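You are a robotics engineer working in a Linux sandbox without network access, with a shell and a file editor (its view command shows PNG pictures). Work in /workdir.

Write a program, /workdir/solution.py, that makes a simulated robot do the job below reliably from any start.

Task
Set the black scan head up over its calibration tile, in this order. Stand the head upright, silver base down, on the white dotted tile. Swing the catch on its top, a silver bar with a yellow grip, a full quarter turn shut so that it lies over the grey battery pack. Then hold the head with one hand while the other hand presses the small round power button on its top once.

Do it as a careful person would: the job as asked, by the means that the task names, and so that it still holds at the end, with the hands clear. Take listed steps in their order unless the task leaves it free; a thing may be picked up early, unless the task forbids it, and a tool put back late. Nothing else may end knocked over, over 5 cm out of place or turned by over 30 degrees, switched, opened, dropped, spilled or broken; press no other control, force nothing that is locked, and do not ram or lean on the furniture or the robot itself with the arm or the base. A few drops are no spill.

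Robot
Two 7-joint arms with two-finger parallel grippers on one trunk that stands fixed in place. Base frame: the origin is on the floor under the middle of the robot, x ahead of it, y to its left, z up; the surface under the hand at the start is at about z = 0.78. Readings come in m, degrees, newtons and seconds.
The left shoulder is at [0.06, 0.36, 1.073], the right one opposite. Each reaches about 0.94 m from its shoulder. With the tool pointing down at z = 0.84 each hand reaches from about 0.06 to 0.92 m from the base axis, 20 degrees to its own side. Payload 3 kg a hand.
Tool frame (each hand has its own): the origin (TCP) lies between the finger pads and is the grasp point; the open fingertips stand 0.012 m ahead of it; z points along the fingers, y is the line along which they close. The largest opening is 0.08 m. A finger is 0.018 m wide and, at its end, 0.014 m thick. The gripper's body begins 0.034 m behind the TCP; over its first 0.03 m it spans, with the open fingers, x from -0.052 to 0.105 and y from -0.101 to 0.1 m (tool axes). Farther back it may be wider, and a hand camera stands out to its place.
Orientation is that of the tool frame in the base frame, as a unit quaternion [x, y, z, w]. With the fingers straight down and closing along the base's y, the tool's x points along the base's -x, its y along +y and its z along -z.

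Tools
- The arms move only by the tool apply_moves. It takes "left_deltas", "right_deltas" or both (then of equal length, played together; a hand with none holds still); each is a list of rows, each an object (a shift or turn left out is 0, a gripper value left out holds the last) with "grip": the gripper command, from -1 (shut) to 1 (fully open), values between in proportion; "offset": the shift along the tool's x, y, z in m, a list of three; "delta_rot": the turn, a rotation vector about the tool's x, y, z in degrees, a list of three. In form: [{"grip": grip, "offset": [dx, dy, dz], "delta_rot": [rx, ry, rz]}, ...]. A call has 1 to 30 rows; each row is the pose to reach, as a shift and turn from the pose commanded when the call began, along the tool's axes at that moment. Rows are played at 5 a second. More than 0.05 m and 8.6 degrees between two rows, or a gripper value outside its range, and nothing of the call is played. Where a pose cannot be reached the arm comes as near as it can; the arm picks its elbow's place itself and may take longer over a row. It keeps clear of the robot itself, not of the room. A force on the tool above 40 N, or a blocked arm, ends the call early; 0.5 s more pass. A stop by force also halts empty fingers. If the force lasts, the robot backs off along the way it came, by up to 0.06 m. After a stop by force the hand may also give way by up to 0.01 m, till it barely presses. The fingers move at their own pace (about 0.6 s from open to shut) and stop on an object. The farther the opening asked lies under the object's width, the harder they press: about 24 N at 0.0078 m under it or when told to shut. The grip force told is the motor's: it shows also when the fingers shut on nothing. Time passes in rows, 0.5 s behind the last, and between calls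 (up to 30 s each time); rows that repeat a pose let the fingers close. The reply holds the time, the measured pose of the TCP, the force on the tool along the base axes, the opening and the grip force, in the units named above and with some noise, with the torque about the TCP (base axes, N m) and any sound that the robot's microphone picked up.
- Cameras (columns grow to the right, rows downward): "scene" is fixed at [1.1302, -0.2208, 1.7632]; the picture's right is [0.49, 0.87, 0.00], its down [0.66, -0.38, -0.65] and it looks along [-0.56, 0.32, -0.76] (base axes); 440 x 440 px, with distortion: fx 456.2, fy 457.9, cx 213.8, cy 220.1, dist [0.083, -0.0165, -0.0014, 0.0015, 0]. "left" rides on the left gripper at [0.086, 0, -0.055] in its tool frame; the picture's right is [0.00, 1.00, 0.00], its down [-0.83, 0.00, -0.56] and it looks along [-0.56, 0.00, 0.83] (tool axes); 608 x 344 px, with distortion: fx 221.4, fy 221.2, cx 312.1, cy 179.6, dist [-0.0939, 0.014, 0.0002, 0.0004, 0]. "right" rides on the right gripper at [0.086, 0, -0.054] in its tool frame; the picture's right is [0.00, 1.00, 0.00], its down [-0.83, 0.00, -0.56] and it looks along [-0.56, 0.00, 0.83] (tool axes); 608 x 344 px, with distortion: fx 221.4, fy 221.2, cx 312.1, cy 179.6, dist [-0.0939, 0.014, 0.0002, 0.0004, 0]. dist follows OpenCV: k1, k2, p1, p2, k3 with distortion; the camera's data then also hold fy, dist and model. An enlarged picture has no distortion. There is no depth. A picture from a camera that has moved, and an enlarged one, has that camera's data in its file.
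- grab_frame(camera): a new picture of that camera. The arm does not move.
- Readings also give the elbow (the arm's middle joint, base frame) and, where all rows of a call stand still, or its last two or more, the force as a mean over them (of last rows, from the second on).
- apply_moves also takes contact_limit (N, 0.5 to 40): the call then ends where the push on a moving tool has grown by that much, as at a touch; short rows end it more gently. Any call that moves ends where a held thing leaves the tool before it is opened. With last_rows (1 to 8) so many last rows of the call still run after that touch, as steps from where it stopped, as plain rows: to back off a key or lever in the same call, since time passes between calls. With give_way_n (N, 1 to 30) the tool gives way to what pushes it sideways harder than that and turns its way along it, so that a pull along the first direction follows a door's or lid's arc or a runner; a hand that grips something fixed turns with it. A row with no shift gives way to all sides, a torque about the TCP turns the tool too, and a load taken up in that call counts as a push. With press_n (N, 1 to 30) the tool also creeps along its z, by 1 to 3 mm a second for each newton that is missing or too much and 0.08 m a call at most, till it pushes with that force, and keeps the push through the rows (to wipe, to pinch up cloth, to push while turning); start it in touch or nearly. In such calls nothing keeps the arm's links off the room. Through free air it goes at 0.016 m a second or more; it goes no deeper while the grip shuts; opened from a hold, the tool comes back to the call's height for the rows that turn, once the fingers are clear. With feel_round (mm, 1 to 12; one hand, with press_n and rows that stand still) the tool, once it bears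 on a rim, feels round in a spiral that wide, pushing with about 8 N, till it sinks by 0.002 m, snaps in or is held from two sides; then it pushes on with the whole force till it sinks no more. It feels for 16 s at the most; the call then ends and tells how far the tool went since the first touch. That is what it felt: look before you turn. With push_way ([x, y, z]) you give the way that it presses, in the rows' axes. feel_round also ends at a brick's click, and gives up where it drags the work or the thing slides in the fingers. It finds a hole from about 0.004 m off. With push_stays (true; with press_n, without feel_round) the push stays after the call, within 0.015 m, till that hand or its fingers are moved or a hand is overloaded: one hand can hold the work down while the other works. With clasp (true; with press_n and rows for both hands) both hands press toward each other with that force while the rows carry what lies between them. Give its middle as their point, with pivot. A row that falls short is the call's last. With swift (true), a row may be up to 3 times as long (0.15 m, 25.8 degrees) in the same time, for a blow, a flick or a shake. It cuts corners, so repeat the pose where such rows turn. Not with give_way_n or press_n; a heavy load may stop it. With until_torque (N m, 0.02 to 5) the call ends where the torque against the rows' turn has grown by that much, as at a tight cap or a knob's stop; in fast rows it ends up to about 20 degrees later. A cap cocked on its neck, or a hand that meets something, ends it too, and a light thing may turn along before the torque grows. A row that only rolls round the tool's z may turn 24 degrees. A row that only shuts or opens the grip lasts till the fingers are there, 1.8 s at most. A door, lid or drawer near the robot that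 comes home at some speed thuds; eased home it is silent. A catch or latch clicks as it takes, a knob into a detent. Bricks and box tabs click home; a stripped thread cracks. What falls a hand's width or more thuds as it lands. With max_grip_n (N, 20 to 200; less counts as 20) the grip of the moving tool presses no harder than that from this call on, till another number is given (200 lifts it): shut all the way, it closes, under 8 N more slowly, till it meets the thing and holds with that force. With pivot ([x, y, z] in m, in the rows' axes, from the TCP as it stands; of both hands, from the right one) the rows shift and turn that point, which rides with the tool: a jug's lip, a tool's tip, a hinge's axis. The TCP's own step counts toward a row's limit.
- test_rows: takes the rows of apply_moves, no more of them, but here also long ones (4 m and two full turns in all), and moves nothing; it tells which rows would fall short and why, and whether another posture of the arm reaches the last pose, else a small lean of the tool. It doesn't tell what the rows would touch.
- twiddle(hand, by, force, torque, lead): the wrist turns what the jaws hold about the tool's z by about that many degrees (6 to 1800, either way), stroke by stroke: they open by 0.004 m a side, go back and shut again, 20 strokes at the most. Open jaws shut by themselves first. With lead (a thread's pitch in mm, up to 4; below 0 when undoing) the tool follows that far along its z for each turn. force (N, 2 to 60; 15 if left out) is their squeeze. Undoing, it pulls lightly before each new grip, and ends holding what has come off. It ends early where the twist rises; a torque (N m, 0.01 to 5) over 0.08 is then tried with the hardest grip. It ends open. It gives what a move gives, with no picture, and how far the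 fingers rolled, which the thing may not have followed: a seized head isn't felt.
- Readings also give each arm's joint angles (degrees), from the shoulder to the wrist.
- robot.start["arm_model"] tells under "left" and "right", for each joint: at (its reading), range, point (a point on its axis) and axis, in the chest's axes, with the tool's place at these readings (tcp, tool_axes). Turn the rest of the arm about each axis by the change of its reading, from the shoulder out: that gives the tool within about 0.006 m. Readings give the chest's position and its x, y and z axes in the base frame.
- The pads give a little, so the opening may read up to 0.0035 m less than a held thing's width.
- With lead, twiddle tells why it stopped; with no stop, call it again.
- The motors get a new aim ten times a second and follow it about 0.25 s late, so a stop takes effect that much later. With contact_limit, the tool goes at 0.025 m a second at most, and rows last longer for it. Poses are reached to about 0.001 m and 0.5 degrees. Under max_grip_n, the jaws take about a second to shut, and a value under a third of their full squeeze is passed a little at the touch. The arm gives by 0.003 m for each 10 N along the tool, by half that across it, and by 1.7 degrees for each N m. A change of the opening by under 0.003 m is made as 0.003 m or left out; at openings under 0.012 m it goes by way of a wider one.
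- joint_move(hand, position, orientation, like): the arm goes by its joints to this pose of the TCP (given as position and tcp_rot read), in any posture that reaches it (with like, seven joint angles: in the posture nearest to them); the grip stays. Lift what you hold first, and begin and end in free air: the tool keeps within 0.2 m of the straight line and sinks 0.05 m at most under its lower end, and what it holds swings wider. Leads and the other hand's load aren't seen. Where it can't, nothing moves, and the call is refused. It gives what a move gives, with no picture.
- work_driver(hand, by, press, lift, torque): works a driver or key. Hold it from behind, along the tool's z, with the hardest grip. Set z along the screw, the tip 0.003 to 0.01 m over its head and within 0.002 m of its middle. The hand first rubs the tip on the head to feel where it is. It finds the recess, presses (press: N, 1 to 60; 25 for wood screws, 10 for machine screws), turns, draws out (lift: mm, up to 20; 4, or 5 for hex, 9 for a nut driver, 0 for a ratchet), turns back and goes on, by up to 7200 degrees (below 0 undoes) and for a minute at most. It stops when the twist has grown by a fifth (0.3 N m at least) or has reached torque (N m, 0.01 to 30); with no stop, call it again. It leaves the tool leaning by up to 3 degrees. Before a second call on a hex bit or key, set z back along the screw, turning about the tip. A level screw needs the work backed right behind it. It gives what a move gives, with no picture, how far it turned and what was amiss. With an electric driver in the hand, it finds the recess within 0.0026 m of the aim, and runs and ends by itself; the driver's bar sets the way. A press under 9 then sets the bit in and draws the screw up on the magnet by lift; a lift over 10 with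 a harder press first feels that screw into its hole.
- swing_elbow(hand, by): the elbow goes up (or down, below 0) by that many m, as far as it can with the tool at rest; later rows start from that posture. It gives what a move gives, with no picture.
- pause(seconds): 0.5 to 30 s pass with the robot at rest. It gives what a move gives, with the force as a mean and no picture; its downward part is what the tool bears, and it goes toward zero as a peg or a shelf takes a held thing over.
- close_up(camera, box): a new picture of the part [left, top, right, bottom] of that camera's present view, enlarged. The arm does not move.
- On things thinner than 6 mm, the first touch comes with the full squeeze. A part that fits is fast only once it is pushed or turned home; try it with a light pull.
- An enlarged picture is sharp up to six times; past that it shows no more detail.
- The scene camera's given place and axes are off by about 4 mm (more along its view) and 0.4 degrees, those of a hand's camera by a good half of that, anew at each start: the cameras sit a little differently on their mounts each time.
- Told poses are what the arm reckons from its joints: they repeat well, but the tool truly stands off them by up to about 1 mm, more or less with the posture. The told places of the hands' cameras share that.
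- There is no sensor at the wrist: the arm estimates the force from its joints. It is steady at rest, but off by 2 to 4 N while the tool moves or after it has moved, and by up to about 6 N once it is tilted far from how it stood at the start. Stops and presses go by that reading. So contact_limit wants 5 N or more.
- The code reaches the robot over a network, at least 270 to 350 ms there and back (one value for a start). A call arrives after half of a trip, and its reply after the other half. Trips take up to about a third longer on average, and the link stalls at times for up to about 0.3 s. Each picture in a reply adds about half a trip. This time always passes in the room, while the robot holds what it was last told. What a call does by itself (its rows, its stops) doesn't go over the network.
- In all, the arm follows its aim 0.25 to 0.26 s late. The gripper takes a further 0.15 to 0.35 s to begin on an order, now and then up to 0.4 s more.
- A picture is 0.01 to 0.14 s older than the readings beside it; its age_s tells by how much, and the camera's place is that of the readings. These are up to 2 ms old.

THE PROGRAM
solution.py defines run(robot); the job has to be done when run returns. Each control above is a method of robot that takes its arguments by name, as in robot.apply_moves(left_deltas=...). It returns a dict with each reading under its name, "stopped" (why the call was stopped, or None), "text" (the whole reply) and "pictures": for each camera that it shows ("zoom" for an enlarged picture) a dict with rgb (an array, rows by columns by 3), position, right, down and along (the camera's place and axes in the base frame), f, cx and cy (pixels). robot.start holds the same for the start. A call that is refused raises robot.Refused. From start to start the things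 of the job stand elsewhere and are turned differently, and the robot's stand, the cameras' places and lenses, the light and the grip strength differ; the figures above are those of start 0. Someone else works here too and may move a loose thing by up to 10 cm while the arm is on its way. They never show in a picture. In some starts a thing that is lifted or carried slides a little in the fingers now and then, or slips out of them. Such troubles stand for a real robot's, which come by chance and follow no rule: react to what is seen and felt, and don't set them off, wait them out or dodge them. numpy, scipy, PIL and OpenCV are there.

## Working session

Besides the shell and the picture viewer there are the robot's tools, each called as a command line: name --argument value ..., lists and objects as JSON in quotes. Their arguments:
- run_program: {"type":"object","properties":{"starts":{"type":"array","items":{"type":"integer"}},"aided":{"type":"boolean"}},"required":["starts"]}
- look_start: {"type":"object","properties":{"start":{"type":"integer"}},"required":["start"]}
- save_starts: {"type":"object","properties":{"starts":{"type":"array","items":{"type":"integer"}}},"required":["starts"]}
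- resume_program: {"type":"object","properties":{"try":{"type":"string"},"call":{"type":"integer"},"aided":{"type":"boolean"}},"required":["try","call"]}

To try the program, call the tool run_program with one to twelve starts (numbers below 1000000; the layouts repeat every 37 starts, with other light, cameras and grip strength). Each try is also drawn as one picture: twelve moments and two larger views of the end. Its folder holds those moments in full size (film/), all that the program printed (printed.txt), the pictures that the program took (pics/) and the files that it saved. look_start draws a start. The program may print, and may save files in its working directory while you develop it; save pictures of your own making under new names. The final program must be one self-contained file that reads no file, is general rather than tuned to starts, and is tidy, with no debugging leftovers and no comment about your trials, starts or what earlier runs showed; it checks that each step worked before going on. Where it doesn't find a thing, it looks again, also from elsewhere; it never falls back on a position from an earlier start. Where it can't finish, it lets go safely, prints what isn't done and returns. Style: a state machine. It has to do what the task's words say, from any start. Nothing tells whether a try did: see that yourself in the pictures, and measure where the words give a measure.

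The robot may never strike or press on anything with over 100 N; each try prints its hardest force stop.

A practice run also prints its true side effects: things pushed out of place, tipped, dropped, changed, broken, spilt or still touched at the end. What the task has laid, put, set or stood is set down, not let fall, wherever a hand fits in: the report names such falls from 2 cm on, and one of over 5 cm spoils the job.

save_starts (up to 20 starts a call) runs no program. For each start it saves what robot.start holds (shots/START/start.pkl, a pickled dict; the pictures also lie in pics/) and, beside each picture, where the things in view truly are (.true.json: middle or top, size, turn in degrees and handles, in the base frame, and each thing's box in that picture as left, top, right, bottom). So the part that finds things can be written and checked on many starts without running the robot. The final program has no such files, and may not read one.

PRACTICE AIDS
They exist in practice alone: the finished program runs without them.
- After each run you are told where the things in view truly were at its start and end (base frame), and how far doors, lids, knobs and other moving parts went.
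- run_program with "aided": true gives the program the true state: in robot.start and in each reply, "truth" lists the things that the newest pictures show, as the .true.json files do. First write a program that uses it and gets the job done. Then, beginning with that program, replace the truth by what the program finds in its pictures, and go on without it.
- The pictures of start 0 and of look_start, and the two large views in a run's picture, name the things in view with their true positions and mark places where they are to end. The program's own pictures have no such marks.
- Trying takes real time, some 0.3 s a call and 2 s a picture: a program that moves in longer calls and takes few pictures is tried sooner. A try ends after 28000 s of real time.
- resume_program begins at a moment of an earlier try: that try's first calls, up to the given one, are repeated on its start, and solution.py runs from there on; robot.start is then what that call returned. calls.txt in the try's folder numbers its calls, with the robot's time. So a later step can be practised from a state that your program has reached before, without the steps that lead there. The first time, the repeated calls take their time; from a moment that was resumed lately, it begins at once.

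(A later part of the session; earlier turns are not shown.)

run_program --starts '[1,7,8,9,10,11,19,35]' --aided true

```text
start 1: the program ran to its end; ended at 140 s after 78 calls; force stops 0; side effects: none; picture: runs/056_start1/film.png
truly, at the start (base frame, m): black scan head middle [0.595, -0.052, 0.868], turned 142.0 degrees; calibration tile middle [0.684, 0.228, 0.788], turned 78.0 degrees; pack catch lever middle [0.601, -0.042, 0.964], turned to 90.0 degrees (shut 0.0, open 90.0); scan head power button middle [0.545, -0.038, 0.923], slid to -0.0 (shut 0.0, open 0.002); battery pack middle [0.625, -0.076, 0.939], turned 142.0 degrees; wire brush middle [0.576, -0.371, 0.8], turned 139.0 degrees; marker pen middle [0.672, -0.318, 0.789], turned 147.0 degrees
truly, at the end (base frame, m): black scan head middle [0.683, 0.228, 0.884], turned -120.0 degrees; calibration tile middle [0.684, 0.229, 0.788], turned 78.0 degrees; pack catch lever middle [0.688, 0.237, 0.98], turned to 0.0 degrees (shut 0.0, open 90.0); scan head power button middle [0.675, 0.176, 0.939], slid to -0.0 (shut 0.0, open 0.002); battery pack middle [0.702, 0.26, 0.955], turned -120.0 degrees
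truly, parts that move: pack catch lever turns from 0 (shut) to 90 (open) degrees: 90 at the start, -0 to 90 on the way, 0 at the end; scan head power button slides from 0 (shut) to 2 (open) mm: -0 at the start, -0 to 1.5 on the way, -0 at the end
FAULT ('drop', 0.052)
drop; tile bearing in head frame -165
after 0.0749 44.5 tilt 0 [-48.   5. 104.]
carry_head: injected drop
Done: the head stands on the tile
Done: the catch is shut
Done: the power button was pressed
Done: the tile is in its place

start 7: the program ran to its end; ended at 128 s after 78 calls; force stops 0; side effects: none; picture: runs/056_start7/film.png
truly, at the start (base frame, m): black scan head middle [0.47, -0.096, 0.868], turned -75.0 degrees; calibration tile middle [0.666, 0.122, 0.788], turned -21.0 degrees; pack catch lever middle [0.458, -0.1, 0.964], turned to 90.0 degrees (shut 0.0, open 90.0); scan head power button middle [0.501, -0.137, 0.923], slid to -0.0 (shut 0.0, open 0.002); battery pack middle [0.46, -0.059, 0.939], turned -75.0 degrees
truly, at the end (base frame, m): black scan head middle [0.666, 0.12, 0.884], turned -80.0 degrees; calibration tile middle [0.666, 0.122, 0.788], turned -21.0 degrees; pack catch lever middle [0.664, 0.131, 0.98], turned to 0.0 degrees (shut 0.0, open 90.0); scan head power button middle [0.693, 0.076, 0.939], slid to -0.0 (shut 0.0, open 0.002); battery pack middle [0.659, 0.157, 0.955], turned -80.0 degrees
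truly, parts that move: pack catch lever turns from 0 (shut) to 90 (open) degrees: 90 at the start, -0 to 90 on the way, 0 at the end; scan head power button slides from 0 (shut) to 2 (open) mm: -0 at the start, -0 to 1.4 on the way, -0 at the end
FAULT ('drop', 0.056)
drop; tile bearing in head frame 126
after 0.074 41.4 tilt 0 [-13. -50. 104.]
carry_head: injected drop
Done: the head stands on the tile
Done: the catch is shut
Done: the power button was pressed
Done: the tile is in its place

start 8: the program ran to its end; ended at 130 s after 114 calls; force stops 0; side effects: scan head tipped; picture: runs/056_start8/film.png
truly, at the start (base frame, m): black scan head middle [0.641, 0.103, 0.868], turned 19.0 degrees; calibration tile middle [0.771, 0.268, 0.788], turned 28.0 degrees; pack catch lever middle [0.646, 0.092, 0.964], turned to 90.0 degrees (shut 0.0, open 90.0); scan head power button middle [0.68, 0.137, 0.923], slid to -0.0 (shut 0.0, open 0.002); battery pack middle [0.605, 0.09, 0.939], turned 19.0 degrees
truly, at the end (base frame, m): black scan head middle [0.664, 0.081, 0.859], turned -127.0 degrees; calibration tile middle [0.774, 0.272, 0.788], turned 30.0 degrees; pack catch lever middle [0.615, -0.003, 0.855], turned to 89.1 degrees (shut 0.0, open 90.0)
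truly, parts that move: pack catch lever turns from 0 (shut) to 90 (open) degrees: 90 at the start, 89.1 to 90 on the way, 89.1 at the end; scan head power button slides from 0 (shut) to 2 (open) mm: -0 at the start, -0 to -0 on the way, -0 at the end
FAULT ('drop', 0.06)
drop; tile bearing in head frame -3
after 0.074 26.4 tilt 18 [-85. -50. 100.]
carry_head: injected drop
Not found: the head, standing upright
NOT done: the head stands on the tile
NOT done: the catch is shut
NOT done: the power button was pressed
Done: the tile is in its place

start 9: the program ran to its end; ended at 170 s after 106 calls; force stops 0; side effects: none; picture: runs/056_start9/film.png
truly, at the start (base frame, m): black scan head middle [0.506, -0.021, 0.868], turned 40.0 degrees; calibration tile middle [0.728, 0.129, 0.788], turned -101.0 degrees; pack catch lever middle [0.515, -0.03, 0.964], turned to 90.0 degrees (shut 0.0, open 90.0); scan head power button middle [0.531, 0.024, 0.923], slid to -0.0 (shut 0.0, open 0.002); battery pack middle [0.476, -0.046, 0.939], turned 40.0 degrees
truly, at the end (base frame, m): black scan head middle [0.727, 0.131, 0.884], turned 94.0 degrees; calibration tile middle [0.729, 0.13, 0.788], turned -101.0 degrees; pack catch lever middle [0.728, 0.12, 0.98], turned to -0.0 degrees (shut 0.0, open 90.0); scan head power button middle [0.705, 0.178, 0.939], slid to -0.0 (shut 0.0, open 0.002); battery pack middle [0.73, 0.093, 0.955], turned 94.0 degrees
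truly, parts that move: pack catch lever turns from 0 (shut) to 90 (open) degrees: 90 at the start, -0 to 90 on the way, -0 at the end; scan head power button slides from 0 (shut) to 2 (open) mm: -0 at the start, -0 to 1.5 on the way, -0 at the end
FAULT ('drop', 0.066)
drop; tile bearing in head frame -41
after 0.0752 34.4 tilt 13 [ 94. -61.  97.]
carry_head: injected drop
Done: the head stands on the tile
Done: the catch is shut
Done: the power button was pressed
Done: the tile is in its place

start 10: the program ran to its end; ended at 127 s after 83 calls; force stops 0; side effects: none; picture: runs/056_start10/film.png
truly, at the start (base frame, m): black scan head middle [0.604, -0.008, 0.868], turned 62.0 degrees; calibration tile middle [0.682, 0.199, 0.788], turned -56.0 degrees; pack catch lever middle [0.616, -0.013, 0.964], turned to 90.0 degrees (shut 0.0, open 90.0); scan head power button middle [0.61, 0.044, 0.923], slid to -0.0 (shut 0.0, open 0.002); battery pack middle [0.586, -0.042, 0.939], turned 62.0 degrees
truly, at the end (base frame, m): black scan head middle [0.688, 0.211, 0.884], turned 75.0 degrees; calibration tile middle [0.682, 0.2, 0.788], turned -56.0 degrees; pack catch lever middle [0.685, 0.2, 0.98], turned to 0.0 degrees (shut 0.0, open 90.0); scan head power button middle [0.682, 0.262, 0.939], slid to -0.0 (shut 0.0, open 0.002); battery pack middle [0.678, 0.174, 0.955], turned 75.0 degrees
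truly, parts that move: pack catch lever turns from 0 (shut) to 90 (open) degrees: 90 at the start, -0 to 90 on the way, 0 at the end; scan head power button slides from 0 (shut) to 2 (open) mm: -0 at the start, -0 to 1.5 on the way, -0 at the end
FAULT ('drop', 0.054)
drop; tile bearing in head frame -6
after 0.0742 22.3 tilt 1 [ 41. -54. 104.]
carry_head: injected drop
Done: the head stands on the tile
Done: the catch is shut
Done: the power button was pressed
Done: the tile is in its place

start 11: the program ran to its end; ended at 134 s after 80 calls; force stops 0; side effects: none; picture: runs/056_start11/film.png
truly, at the start (base frame, m): black scan head middle [0.691, -0.137, 0.868], turned -111.0 degrees; calibration tile middle [0.739, 0.141, 0.788], turned -18.0 degrees; pack catch lever middle [0.679, -0.134, 0.964], turned to 90.0 degrees (shut 0.0, open 90.0); scan head power button middle [0.692, -0.189, 0.923], slid to -0.0 (shut 0.0, open 0.002); battery pack middle [0.705, -0.101, 0.939], turned -111.0 degrees; near clamp arm middle [0.976, -0.569, 1.13], turned to -0.3 degrees (shut 0.0, open 55.0)
truly, at the end (base frame, m): black scan head middle [0.734, 0.139, 0.884], turned -95.0 degrees; calibration tile middle [0.739, 0.141, 0.788], turned -18.0 degrees; pack catch lever middle [0.735, 0.15, 0.98], turned to 0.0 degrees (shut 0.0, open 90.0); scan head power button middle [0.748, 0.089, 0.939], slid to -0.0 (shut 0.0, open 0.002); battery pack middle [0.737, 0.177, 0.955], turned -95.0 degrees
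truly, parts that move: pack catch lever turns from 0 (shut) to 90 (open) degrees: 90 at the start, -0 to 90 on the way, 0 at the end; scan head power button slides from 0 (shut) to 2 (open) mm: -0 at the start, -0 to 1.5 on the way, -0 at the end; near clamp arm turns from 0 (shut) to 55 (open) degrees: -0.3 at the start, -0.3 to -0.3 on the way, -0.3 at the end
FAULT ('drop', 0.06)
drop; tile bearing in head frame 176
after 0.0739 37.9 tilt 3 [  9. -60. 107.]
carry_head: injected drop
Done: the head stands on the tile
Done: the catch is shut
Done: the power button was pressed
Done: the tile is in its place

start 19: the program ran to its end; ended at 164 s after 105 calls; force stops 0; side effects: none; picture: runs/056_start19/film.png
truly, at the start (base frame, m): black scan head middle [0.525, -0.025, 0.868], turned 19.0 degrees; calibration tile middle [0.728, 0.064, 0.788], turned -122.0 degrees; pack catch lever middle [0.53, -0.036, 0.964], turned to 90.0 degrees (shut 0.0, open 90.0); scan head power button middle [0.564, 0.01, 0.923], slid to -0.0 (shut 0.0, open 0.002); battery pack middle [0.489, -0.037, 0.939], turned 19.0 degrees
truly, at the end (base frame, m): black scan head middle [0.731, 0.06, 0.884], turned 91.0 degrees; calibration tile middle [0.73, 0.065, 0.788], turned -122.0 degrees; pack catch lever middle [0.731, 0.049, 0.98], turned to 0.0 degrees (shut 0.0, open 90.0); scan head power button middle [0.711, 0.108, 0.939], slid to -0.0 (shut 0.0, open 0.002); battery pack middle [0.731, 0.022, 0.955], turned 91.0 degrees; marker pen middle [0.707, -0.283, 0.789], turned 147.0 degrees; wire brush middle [0.612, -0.336, 0.8], turned 139.0 degrees
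truly, parts that move: pack catch lever turns from 0 (shut) to 90 (open) degrees: 90 at the start, -0 to 90 on the way, 0 at the end; scan head power button slides from 0 (shut) to 2 (open) mm: -0 at the start, -0 to 1.5 on the way, -0 at the end
FAULT ('drop', 0.072)
drop; tile bearing in head frame -38
after 0.0744 29.5 tilt 11 [ 96. -40.  97.]
carry_head: injected drop
Done: the head stands on the tile
Done: the catch is shut
Done: the power button was pressed
Done: the tile is in its place

start 35: the program ran to its end; ended at 125 s after 79 calls; force stops 0; side effects: none; picture: runs/056_start35/film.png
truly, at the start (base frame, m): black scan head middle [0.464, -0.069, 0.868], turned -55.0 degrees; calibration tile middle [0.646, -0.014, 0.788], turned -98.0 degrees; pack catch lever middle [0.455, -0.077, 0.964], turned to 90.0 degrees (shut 0.0, open 90.0); scan head power button middle [0.507, -0.097, 0.923], slid to -0.0 (shut 0.0, open 0.002); battery pack middle [0.442, -0.037, 0.939], turned -55.0 degrees
truly, at the end (base frame, m): black scan head middle [0.648, -0.016, 0.884], turned -75.0 degrees; calibration tile middle [0.647, -0.014, 0.788], turned -98.0 degrees; pack catch lever middle [0.645, -0.005, 0.98], turned to 0.0 degrees (shut 0.0, open 90.0); scan head power button middle [0.679, -0.058, 0.939], slid to -0.0 (shut 0.0, open 0.002); battery pack middle [0.638, 0.021, 0.955], turned -75.0 degrees
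truly, parts that move: pack catch lever turns from 0 (shut) to 90 (open) degrees: 90 at the start, -0 to 90 on the way, 0 at the end; scan head power button slides from 0 (shut) to 2 (open) mm: -0 at the start, -0 to 1.4 on the way, -0 at the end
FAULT ('drop', 0.058)
drop; tile bearing in head frame 88
after 0.0741 42.2 tilt 0 [ 19. -46. 104.]
carry_head: injected drop
Done: the head stands on the tile
Done: the catch is shut
Done: the power button was pressed
Done: the tile is in its place
```

```bash
cd /workdir; for s in 8 9 19; do echo == $s; cat runs/056_start$s/log.txt | head -40; done; grep -n "" runs/056_start8/raw.txt | sed -n 1,80p | cut -c1-220
```

```text
== 8
0 survey  t=0 real 0
1   tile left ('d0.67', '1,5,0 -0.4')
2   tile right ('d0.77', '1,-2,-0 -0.7')
3   head left ('d0.68', '1,3,0 1.2', 'tilt 0', 90.0, True) (0, 90.0)
3 carry_head ('left', 1.0) t=0 real 5
8   head left ('d0.33', '0,1,0 0.6', 'tilt 0', 90.0, True) (0, 90.0)
10   head left ('d0.26', '1,0,0 0.6', 'tilt 0', 88.0, True) (0, 90.0)
15   held True [1.080e+01 1.000e-01 1.294e+02] tilt 3.1 ('0,0,6 -0.5', 3) 26.0
18   tile left None
21   tile right None
23   tile scene ('d1.07', '-3,-10,0 -0.5')
24   held True [ 1.080e+01 -1.000e-01  1.299e+02] tilt 4.2 ('1,1,8 -0.5', 4) 25.6
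29   TROUBLE injected drop
29 recover  t=38 real 45
31   held True [  3.1  -6.9 140.5] tilt 5.4 ('49,7,34 3.9', 18) 25.7
35   held True [ -2.2 -13.2 158.8] tilt 6.3 ('70,13,-4 0.4', 7) 25.8
43 survey  t=64 real 74
47   tile left ('d0.49', '-1,3,0 -0.0')
49   tile right None
52   head left None (93, 89.1)
55   head right None (93, 89.1)
58   head scene None (93, 89.1)
64   tile left ('d0.72', '3,3,0 0.0')
66   tile right None
68   head left None (93, 89.1)
70   head right None (93, 89.1)
72   head scene None (93, 89.1)
78   tile left ('d0.62', '2,4,0 0.1')
80   tile right None
83   head left None (93, 89.1)
84   head right None (93, 89.1)
86   head scene None (93, 89.1)
92   tile left ('d0.72', '-2,6,-0 0.1')
94   tile right None
95   head left None (93, 89.1)
97   head right None (93, 89.1)
99   head scene None (93, 89.1)
105   tile left ('d0.82', '6,1,0 0.1')
107   tile right ('d0.96', '2,-3,-0 -0.0')
111   head left None (93, 89.1)
== 9
0 survey  t=0 real 0
1   tile left ('d0.55', '0,-1,0 -0.1')
2   tile right ('d0.74', '-4,1,0 -0.2')
3   head left None (0, 90.0)
4   head right ('d0.63', '3,2,0 -0.3', 'tilt 0', 84.0, True) (0, 90.0)
4 carry_head ('left', 1.0) t=0 real 7
9   head left ('d0.33', '-0,0,0 -0.1', 'tilt 0', 90.0, True) (0, 90.0)
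11   head left ('d0.26', '0,-0,0 -0.1', 'tilt 0', 90.0, True) (0, 90.0)
16   held True [ 10.6   0.3 129.4] tilt 0.4 ('1,0,2 -0.3', 1) 33.8
18   tile left None
20   tile right ('d0.87', '-1,-1,-0 -0.2')
21   held True [9.900e+00 1.000e-01 1.292e+02] tilt 0.6 ('1,1,2 -0.5', 1) 34.0
26   TROUBLE injected drop
26 recover  t=34 real 44
28   held False [9.900e+00 1.000e-01 1.292e+02] tilt 0.3 ('35,-3,39 3.3', 13) 34.5
32   held True [  4.4  -5.6 139.9] tilt 1.9 ('55,6,4 0.1', 1) 34.2
37 survey  t=56 real 66
42   tile left None
44   tile right None
46   tile scene None
48   head left ('d0.47', '-0,-0,0 0.2', 'tilt 0', 90.0, True) (0, 90.0)
48 carry_head ('left', 1.0) t=56 real 80
53   head left ('d0.32', '0,-0,0 0.1', 'tilt 0', 90.0, True) (0, 90.0)
55   head left ('d0.26', '0,-0,0 0.1', 'tilt 0', 86.0, True) (0, 90.0)
60   held True [ 9.400e+00 -1.000e-01  1.293e+02] tilt 0.7 ('1,0,2 -0.3', 0) 34.7
62   held True [  9.    0.2 128.4] tilt 0.6 ('1,-0,2 0.2', 1) 33.9
66   held True [  9.5   0.5 128. ] tilt 0.6 ('1,-0,2 0.1', 0) 34.1
71   head left ('d0.32', '-0,-1,0 0.3', 'tilt 0', 88.0, True) (0, 90.0)
72 shut_catch  t=102 real 120
76   head left ('d0.34', '0,1,0 0.4', 'tilt 0', 90.0, True) (0, 90.0)
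83   head left ('d0.34', '1,1,0 0.5', 'tilt 0', 0.0, True) (0, -0.0)
84 press_button  t=126 real 143
89   head right ('d0.34', '1,-0,0 0.3', 'tilt 0', 0.0, True) (0, -0.0)
91   head right ('d0.28', '1,0,0 0.1', 'tilt 0', 0.0, None) (0, -0.0)
105   head right ('d0.34', '1,-0,0 0.0', 'tilt 0', 0.0, False) (0, -0.0)
106 recover  t=170 real 184
106 END head-tile 2,-2,16 -165.0 tile-home -1,2,-0 0.1 real 184
== 19
0 survey  t=0 real 0
1   tile left ('d0.65', '2,3,0 0.1')
2   tile right ('d0.71', '-0,-1,-0 0.1')
3   head left ('d0.63', '-0,-1,0 0.7', 'tilt 0', 88.0, True) (0, 90.0)
3 carry_head ('left', 1.0) t=0 real 6
8   head left ('d0.33', '1,1,0 0.5', 'tilt 0', 88.0, True) (0, 90.0)
10   head left ('d0.27', '1,1,0 0.5', 'tilt 0', 88.0, True) (0, 90.0)
15   held True [ 10.6  -0.8 128.4] tilt 0.7 ('2,0,2 -0.6', 1) 29.3
17   tile left None
19   tile right ('d0.83', '3,-1,-0 0.0')
20   held True [ 10.    0.  129.1] tilt 0.7 ('1,0,2 -0.0', 1) 29.2
25   TROUBLE injected drop
25 recover  t=33 real 40
27   held False [ 10.    0.  129.1] tilt 1.0 ('33,0,39 1.3', 11) 29.2
31   held False [ 10.    0.  129.1] tilt 0.5 ('44,0,15 0.1', 0) 28.9
36 survey  t=55 real 62
41   tile left None
43   tile right None
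45   tile scene None
47   head left ('d0.47', '0,-0,0 0.4', 'tilt 0', 86.0, True) (0, 90.0)
47 carry_head ('left', 1.0) t=55 real 75
52   head left ('d0.33', '0,0,0 0.2', 'tilt 0', 90.0, True) (0, 90.0)
54   head left ('d0.27', '1,0,0 0.3', 'tilt 0', 90.0, True) (0, 90.0)
59   held True [  8.5  -0.3 128.3] tilt 1.0 ('2,-0,2 0.2', 1) 29.2
61   held True [ 8.800e+00 -1.000e-01  1.286e+02] tilt 0.9 ('1,0,3 -0.0', 1) 28.3
65   held True [  8.5   0.2 128.6] tilt 0.3 ('1,0,1 -0.5', 0) 29.1
70   head left ('d0.33', '1,0,0 -0.5', 'tilt 0', 90.0, True) (0, 90.0)
71 shut_catch  t=99 real 112
75   head left ('d0.34', '0,-0,0 -0.3', 'tilt 0', 88.0, True) (0, 90.0)
82   head left ('d0.34', '1,0,0 0.4', 'tilt 0', 0.0, True) (0, 0.0)
83 press_button  t=122 real 133
88   head right ('d0.34', '1,-0,0 0.4', 'tilt 0', 2.0, True) (0, 0.0)
90   head right ('d0.28', '0,-1,0 0.3', 'tilt 0', 0.0, None) (0, 0.0)
104   head right ('d0.34', '0,0,0 -0.3', 'tilt 0', 2.0, False) (0, 0.0)
105 recover  t=164 real 172
105 END head-tile 6,5,16 -147.0 tile-home -4,-2,-0 -0.1 real 172
1:4 joint_move {'hand': 'right'} stopped=None
2:    [('position', [0.4198, -0.3603, 1.2929]), ('ft_force', [-0.4, -1.7, -0.5]), ('opening', 0.08), ('grip_force', 0.0), ('joint angles', [-3.2, -39.4, -4.9, 125.8, 16.2, 85.6, -68.4])]
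3:5 joint_move {'hand': 'left'} stopped=None
4:    [('position', [0.6435, 0.1506, 1.1596]), ('ft_force', [-0.6, -0.5, 1.4]), ('opening', 0.08), ('grip_force', 0.0), ('joint angles', [8.0, 32.2, 8.7, 59.0, 13.9, 113.3, 39.4])]
5:7 apply_moves {'left_deltas': 4} stopped=None
6:    [('position', [0.7043, 0.1299, 1.014]), ('ft_force', [-0.1, 0.3, 0.7]), ('opening', 0.08), ('grip_force', 0.0), ('joint angles', [10.1, 49.7, 8.0, 50.7, 11.8, 104.2, 37.3])]
7:9 apply_moves {'left_deltas': 3} stopped=None
8:    [('position', [0.6717, 0.1151, 0.9533]), ('ft_force', [-0.4, -0.3, 1.8]), ('opening', 0.08), ('grip_force', 0.0), ('joint angles', [11.1, 43.0, 8.1, 71.2, 12.2, 90.3, 35.3])]
9:11 apply_moves {'left_deltas': 1} stopped=None
10:    [('position', [0.6702, 0.1142, 0.9492]), ('ft_force', [-0.4, -0.2, 0.8]), ('opening', 0.08), ('grip_force', 0.2), ('joint angles', [11.2, 42.9, 8.1, 72.0, 12.2, 89.6, 35.3])]
11:12 apply_moves {'left_deltas': 2, 'contact_limit': 8} stopped=None
12:    [('position', [0.6493, 0.1064, 0.9103]), ('ft_force', [-1.1, -0.3, 0.2]), ('opening', 0.08), ('grip_force', 0.1), ('joint angles', [11.8, 41.4, 8.3, 80.5, 12.7, 82.5, 34.6])]
13:13 apply_moves {'left_deltas': 2} stopped=None
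14:    [('position', [0.6495, 0.1064, 0.9101]), ('ft_force', [-0.9, -1.1, 0.6]), ('opening', 0.074), ('grip_force', 25.7), ('joint angles', [11.8, 41.4, 8.3, 80.4, 12.7, 82.5, 34.6])]
15:14 apply_moves {'left_deltas': 3} stopped=None
16:    [('position', [0.6497, 0.1065, 0.9382]), ('ft_force', [-0.8, 0.2, -15.7]), ('opening', 0.074), ('grip_force', 26.0), ('joint angles', [11.6, 39.3, 8.5, 79.8, 13.0, 84.9, 35.0])]
17:16 apply_moves {'left_deltas': 3} stopped=None
18:    [('position', [0.6582, 0.1233, 0.9406]), ('ft_force', [-1.6, -0.7, -16.2]), ('opening', 0.074), ('grip_force', 25.6), ('joint angles', [10.2, 38.2, 7.5, 81.4, 15.0, 83.2, 37.9])]
19:25 apply_moves {'left_deltas': 13} stopped=None
20:    [('position', [0.7094, 0.193, 0.9406]), ('ft_force', [-1.3, -0.7, -15.3]), ('opening', 0.074), ('grip_force', 26.0), ('joint angles', [4.9, 39.1, 3.8, 80.4, 22.6, 78.3, 49.0])]
21:26 apply_moves {'left_deltas': 7} stopped=None
22:    [('position', [0.738, 0.228, 0.9461]), ('ft_force', [-4.0, -3.0, 1.2]), ('opening', 0.074), ('grip_force', 25.9), ('joint angles', [2.5, 40.2, 2.1, 78.3, 26.4, 76.0, 55.2])]
23:27 apply_moves {'left_deltas': 2} stopped=None
24:    [('position', [0.7381, 0.2279, 0.9461]), ('ft_force', [-3.9, -3.2, 1.3]), ('opening', 0.074), ('grip_force', 26.4), ('joint angles', [2.5, 40.2, 2.1, 78.4, 26.4, 76.0, 55.2])]
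25:30 joint_move {'hand': 'right'} stopped=None
26:    [('position', [0.3606, -0.4696, 1.3733]), ('ft_force', [-0.1, -0.1, -0.1]), ('opening', 0.08), ('grip_force', 0.0), ('joint angles', [-10.9, -33.8, -5.2, 105.3, -3.0, 108.5, 3.9])]
27:32 apply_moves {'left_deltas': 8} stopped=None
28:    [('position', [0.7679, 0.2615, 0.9433]), ('ft_force', [-3.9, -3.5, 1.6]), ('opening', 0.074), ('grip_force', 25.9), ('joint angles', [0.0, 47.3, 1.6, 66.4, 25.4, 81.8, 54.9])]
29:33 apply_moves {'left_deltas': 11, 'contact_limit': 10} stopped=stopped in row 5 (left hand): the force on the tool changed by as much as was asked; the commanded pose now lies on the row's line, as far along as the t
30:    [('position', [0.7693, 0.2641, 0.9411]), ('ft_force', [0.0, -2.0, 1.4]), ('opening', 0.074), ('grip_force', 25.7), ('joint angles', [0.1, 46.8, 1.4, 67.5, 25.4, 80.4, 54.6])]
31:34 apply_moves {'left_deltas': 1} stopped=None
32:    [('position', [0.7693, 0.2644, 0.9409]), ('ft_force', [1.5, -0.4, 4.0]), ('opening', 0.074), ('grip_force', 25.8), ('joint angles', [0.0, 46.9, 1.4, 67.5, 25.5, 80.4, 54.6])]
33:36 apply_moves {'left_deltas': 4} stopped=None
34:    [('position', [0.7775, 0.2773, 0.9341]), ('ft_force', [-0.9, -4.0, 1.8]), ('opening', 0.074), ('grip_force', 25.9), ('joint angles', [-3.5, 54.1, 3.2, 56.8, 28.0, 88.6, 54.7])]
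35:37 apply_moves {'left_deltas': 9, 'contact_limit': 10} stopped=stopped in row 4 (left hand): the force on the tool changed by as much as was asked; the commanded pose now lies on the row's line, as far along as the to
36:    [('position', [0.7783, 0.2781, 0.9335]), ('ft_force', [-1.1, -2.0, 2.1]), ('opening', 0.074), ('grip_force', 26.0), ('joint angles', [-3.6, 54.8, 3.3, 55.7, 27.9, 89.2, 54.9])]
37:38 apply_moves {'left_deltas': 1} stopped=None
38:    [('position', [0.7783, 0.2782, 0.9335]), ('ft_force', [0.1, -3.4, 5.5]), ('opening', 0.074), ('grip_force', 26.0), ('joint angles', [-3.6, 54.8, 3.3, 55.7, 28.0, 89.2, 54.9])]
39:39 apply_moves {'left_deltas': 2} stopped=None
40:    [('position', [0.7783, 0.2784, 0.9326]), ('ft_force', [-0.9, -0.6, 2.2]), ('opening', 0.08), ('grip_force', 0.1), ('joint angles', [-3.6, 54.8, 3.3, 55.9, 27.9, 89.1, 54.8])]
41:40 apply_moves {'left_deltas': 1, 'contact_limit': 7} stopped=None
42:    [('position', [0.7928, 0.3061, 0.9308]), ('ft_force', [-1.3, -1.3, 2.5]), ('opening', 0.08), ('grip_force', 0.1), ('joint angles', [-5.5, 62.0, 3.2, 43.2, 27.1, 95.0, 55.5])]
43:41 apply_moves {'left_deltas': 2, 'contact_limit': 7} stopped=None
44:    [('position', [0.7976, 0.3158, 0.9556]), ('ft_force', [-0.4, -1.0, 1.1]), ('opening', 0.08), ('grip_force', 0.2), ('joint angles', [-6.8, 69.4, 5.9, 26.6, 24.7, 103.5, 59.1])]
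45:42 apply_moves {'left_deltas': 4} stopped=None
46:    [('position', [0.7954, 0.3161, 0.9769]), ('ft_force', [-1.4, -0.6, 0.2]), ('opening', 0.08), ('grip_force', 0.1), ('joint angles', [-13.1, 67.4, 26.4, 30.3, 7.2, 102.2, 63.2])]
47:43 apply_moves {'left_deltas': 6} stopped=None
48:    [('position', [0.695, 0.3212, 1.1595]), ('ft_force', [-0.2, -0.3, 0.8]), ('opening', 0.08), ('grip_force', 0.0), ('joint angles', [-30.6, 32.1, 36.0, 68.5, 13.9, 100.4, 65.6])]
49:59 joint_move {'hand': 'left'} stopped=None
50:    [('position', [0.3986, 0.2375, 1.2729]), ('ft_force', [-0.1, -0.7, 0.8]), ('opening', 0.08), ('grip_force', 0.1), ('joint angles', [11.9, -30.7, 5.5, 117.9, 2.7, 97.6, -3.1])]
51:60 joint_move {'hand': 'right'} stopped=None
52:    [('position', [0.398, -0.2369, 1.2727]), ('ft_force', [-0.1, 0.1, 0.7]), ('opening', 0.08), ('grip_force', 0.1), ('joint angles', [11.9, -30.8, 5.8, 118.0, 2.5, 97.7, -3.2])]
53:73 joint_move {'hand': 'left'} stopped=None
54:    [('position', [0.5913, 0.2179, 1.2733]), ('ft_force', [-0.2, -1.3, 0.8]), ('opening', 0.08), ('grip_force', 0.0), ('joint angles', [9.9, 3.7, 5.3, 83.1, -0.3, 98.5, 0.2])]
55:74 joint_move {'hand': 'right'} stopped=None
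56:    [('position', [0.5917, -0.2176, 1.2732]), ('ft_force', [-2.2, -1.5, 1.7]), ('opening', 0.08), ('grip_force', 0.1), ('joint angles', [9.8, 3.7, 5.4, 83.1, -0.2, 98.4, -0.2])]
57:87 joint_move {'hand': 'left'} stopped=None
58:    [('position', [0.4352, 0.497, 1.273]), ('ft_force', [-0.1, -1.4, 1.7]), ('opening', 0.08), ('grip_force', 0.0), ('joint angles', [-10.0, -24.0, -7.6, 112.3, -2.8, 96.5, 3.0])]
59:88 joint_move {'hand': 'right'} stopped=None
60:    [('position', [0.4374, -0.4964, 1.273]), ('ft_force', [-0.9, -0.3, 1.0]), ('opening', 0.08), ('grip_force', 0.0), ('joint angles', [-9.8, -23.8, -7.7, 112.2, -2.7, 96.4, 2.9])]
61:100 joint_move {'hand': 'left'} stopped=None
62:    [('position', [0.2366, 0.1835, 1.2727]), ('ft_force', [-0.1, -0.5, 2.5]), ('opening', 0.08), ('grip_force', 0.0), ('joint angles', [24.9, -50.6, 10.7, 129.5, 7.3, 105.4, -12.0])]
63:101 joint_move {'hand': 'right'} stopped=None
64:    [('position', [0.2378, -0.1831, 1.2728]), ('ft_force', [1.4, -0.5, -0.2]), ('opening', 0.08), ('grip_force', 0.0), ('joint angles', [24.8, -50.5, 10.7, 129.5, 7.3, 105.2, -12.1])]
```

View /workdir/runs/056_start8/film.png

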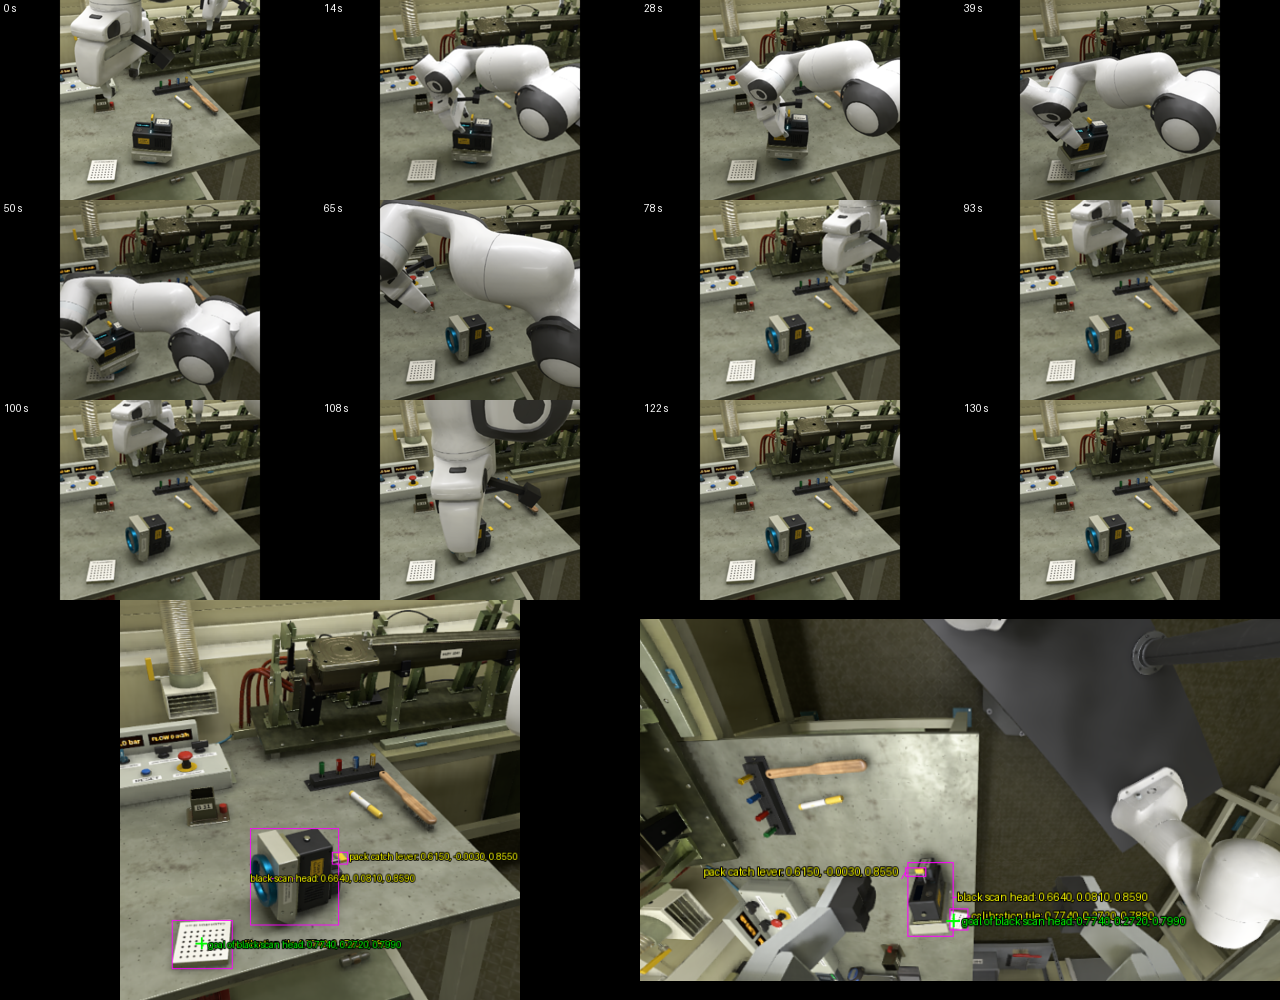

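```bash
cd /workdir; for r in runs/05[1-4]_start*; do if grep -q "TROUBLE" $r/log.txt 2>/dev/null; then echo == $r; grep -A4 -B1 TROUBLE $r/log.txt | cut -c1-200; fi; done | head -150; sed -n '/^def held_head/,/^def /p' src/b_vision.py
```

```text
== runs/051_start300
26   tile left ('d0.18', array([0.915, 0.201, 0.78 ]))
26   TROUBLE the tile lies elsewhere than it was thought to
26 recover  t=48 real 73
31 drag_tile ('left', 1.0) t=59 real 89
37   tile left ('d0.33', array([0.918, 0.203, 0.78 ]))
39   tile left ('d0.19', array([0.918, 0.203, 0.78 ]))
== runs/053_start227
34   tile left ('d0.19', '-2,-0,0 0.2')
36   TROUBLE the fingers did not meet the tile
36 recover  t=60 real 75
40 survey  t=70 real 84
44   tile left ('d0.49', '-3,-2,0 -0.1')
45   tile right ('d1.07', '-3,7,0 -0.2')
== runs/053_start68
29   head right ('d0.26', '-0,-1,0 0.8', 'tilt 0', 84.0, True) (0, 90.0)
33   TROUBLE the head is not in the fingers
33 recover  t=61 real 64
39 survey  t=73 real 75
43   tile left ('d0.75', '-2,2,0 -0.2')
44   tile right ('d0.62', '-2,1,0 0.0')
--
52   head left ('d0.26', '0,0,0 0.4', 'tilt 0', 82.0, True) (0, 88.9)
56   TROUBLE the head is not in the fingers
56 recover  t=99 real 104
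62 survey  t=113 real 117
66   tile left ('d0.57', '0,1,0 -0.1')
67   tile right None
--
119   head left ('d0.26', '1,0,0 -0.1', 'tilt 0', 88.0, True) (0, 89.6)
123   TROUBLE the left hand was stopped: stopped in row 3 (left hand): the force on the tool passed its limit at 40 N (the readings are from after the stop); the commanded pose is now the measured one
123 recover  t=214 real 243
129 survey  t=229 real 261
133   tile left ('d0.50', '-1,1,0 0.1')
135   tile right None
--
151   held True [ 10.   -0.5 130.2] tilt 3.5 ('1,0,6 0.5', 4) 23.1
152   TROUBLE the left hand was stopped: stopped in row 18 (left hand): the held thing left the tool; the commanded pose is now the measured one
152 recover  t=259 real 301
158 survey  t=272 real 315
162   tile left ('d0.48', '-0,1,0 -0.3')
164   tile right None
--
173   head left ('d0.26', '1,0,0 0.5', 'tilt 0', 90.0, True) (0, 89.3)
177   TROUBLE the head is not in the fingers
177 recover  t=298 real 347
183 survey  t=311 real 360
187   tile left ('d0.48', '-0,1,0 -0.0')
189   tile right None
== runs/053_start72
19   held True [ 10.6   0.2 131.9] tilt 4.2 ('0,-1,7 0.3', 5) 20.3
20   TROUBLE the right hand was stopped: stopped in row 4 (right hand): the force on the tool passed its limit at 40 N (the readings are from after the stop); the commanded pose is now the measured on
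20 recover  t=28 real 39
29 survey  t=46 real 54
33   tile left ('d0.87', '-1,-0,-0 0.4')
34   tile right ('d0.50', '-0,3,0 0.2')
== runs/054_start311
15   held True [  9.3  -0.4 128.8] tilt 1.3 False 26.2
16   TROUBLE the right hand was stopped: stopped in row 18 (right hand): the held thing left the tool; the commanded pose is now the measured one
16 recover  t=34 real 50
22 survey  t=46 real 64
26   tile left ('d0.91', array([0.803, 0.06 , 0.78 ]))
28   tile right None
--
53   head left ('d0.26', array([ 0.614, -0.111,  0.78 ]), 'tilt 0', 82.0, True) False
57   TROUBLE the head is not in the fingers
57 recover  t=98 real 135
63 survey  t=111 real 149
67   tile left ('d0.52', array([0.78 , 0.056, 0.78 ]))
68   tile right ('d0.95', array([0.777, 0.052, 0.78 ]))
== runs/054_start313
49   held True [  9.8   0.6 128.4] tilt 0.4 False 31.7
50   TROUBLE the left hand was stopped: stopped in row 14 (left hand): the held thing left the tool; the commanded pose is now the measured one
50 recover  t=84 real 98
56 survey  t=96 real 112
60   tile left ('d0.50', array([0.766, 0.045, 0.78 ]))
61   tile right ('d0.94', array([0.765, 0.042, 0.78 ]))
== runs/054_start318
25   head right ('d0.27', array([ 0.609, -0.148,  0.78 ]), 'tilt 0', 90.0, True) False
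29   TROUBLE the head is not in the fingers
29 recover  t=73 real 107
35 survey  t=87 real 122
39   tile left ('d0.83', array([0.654, 0.068, 0.78 ]))
40   tile right ('d0.53', array([0.656, 0.07 , 0.78 ]))
== runs/054_start319
48   held True [  9.5  -0.4 129. ] tilt 0.7 False 32.7
49   TROUBLE the right hand was stopped: stopped in row 8 (right hand): the held thing left the tool; the commanded pose is now the measured one
49 recover  t=89 real 125
55 survey  t=102 real 138
59   tile left ('d0.93', array([ 0.723, -0.06 ,  0.78 ]))
60   tile right ('d0.51', array([ 0.724, -0.055,  0.78 ]))
def held_head(view, guess, angle):
    """The pose of the head in the fingers, where it may have slipped or swung; or None."""
    head = best_of(sharpest(view, stood_at(view, guess, guess[2, 3] + rise) @ SHIFTS, angle)
                   for rise in np.arange(-16, 5, 4) * MM)
    head, share = fit_head(view, fit_head(view, head, angle, FREE)[0], angle, FREE)
    return head if share > 0.8 else None


def fit_tile(view, guess):
```

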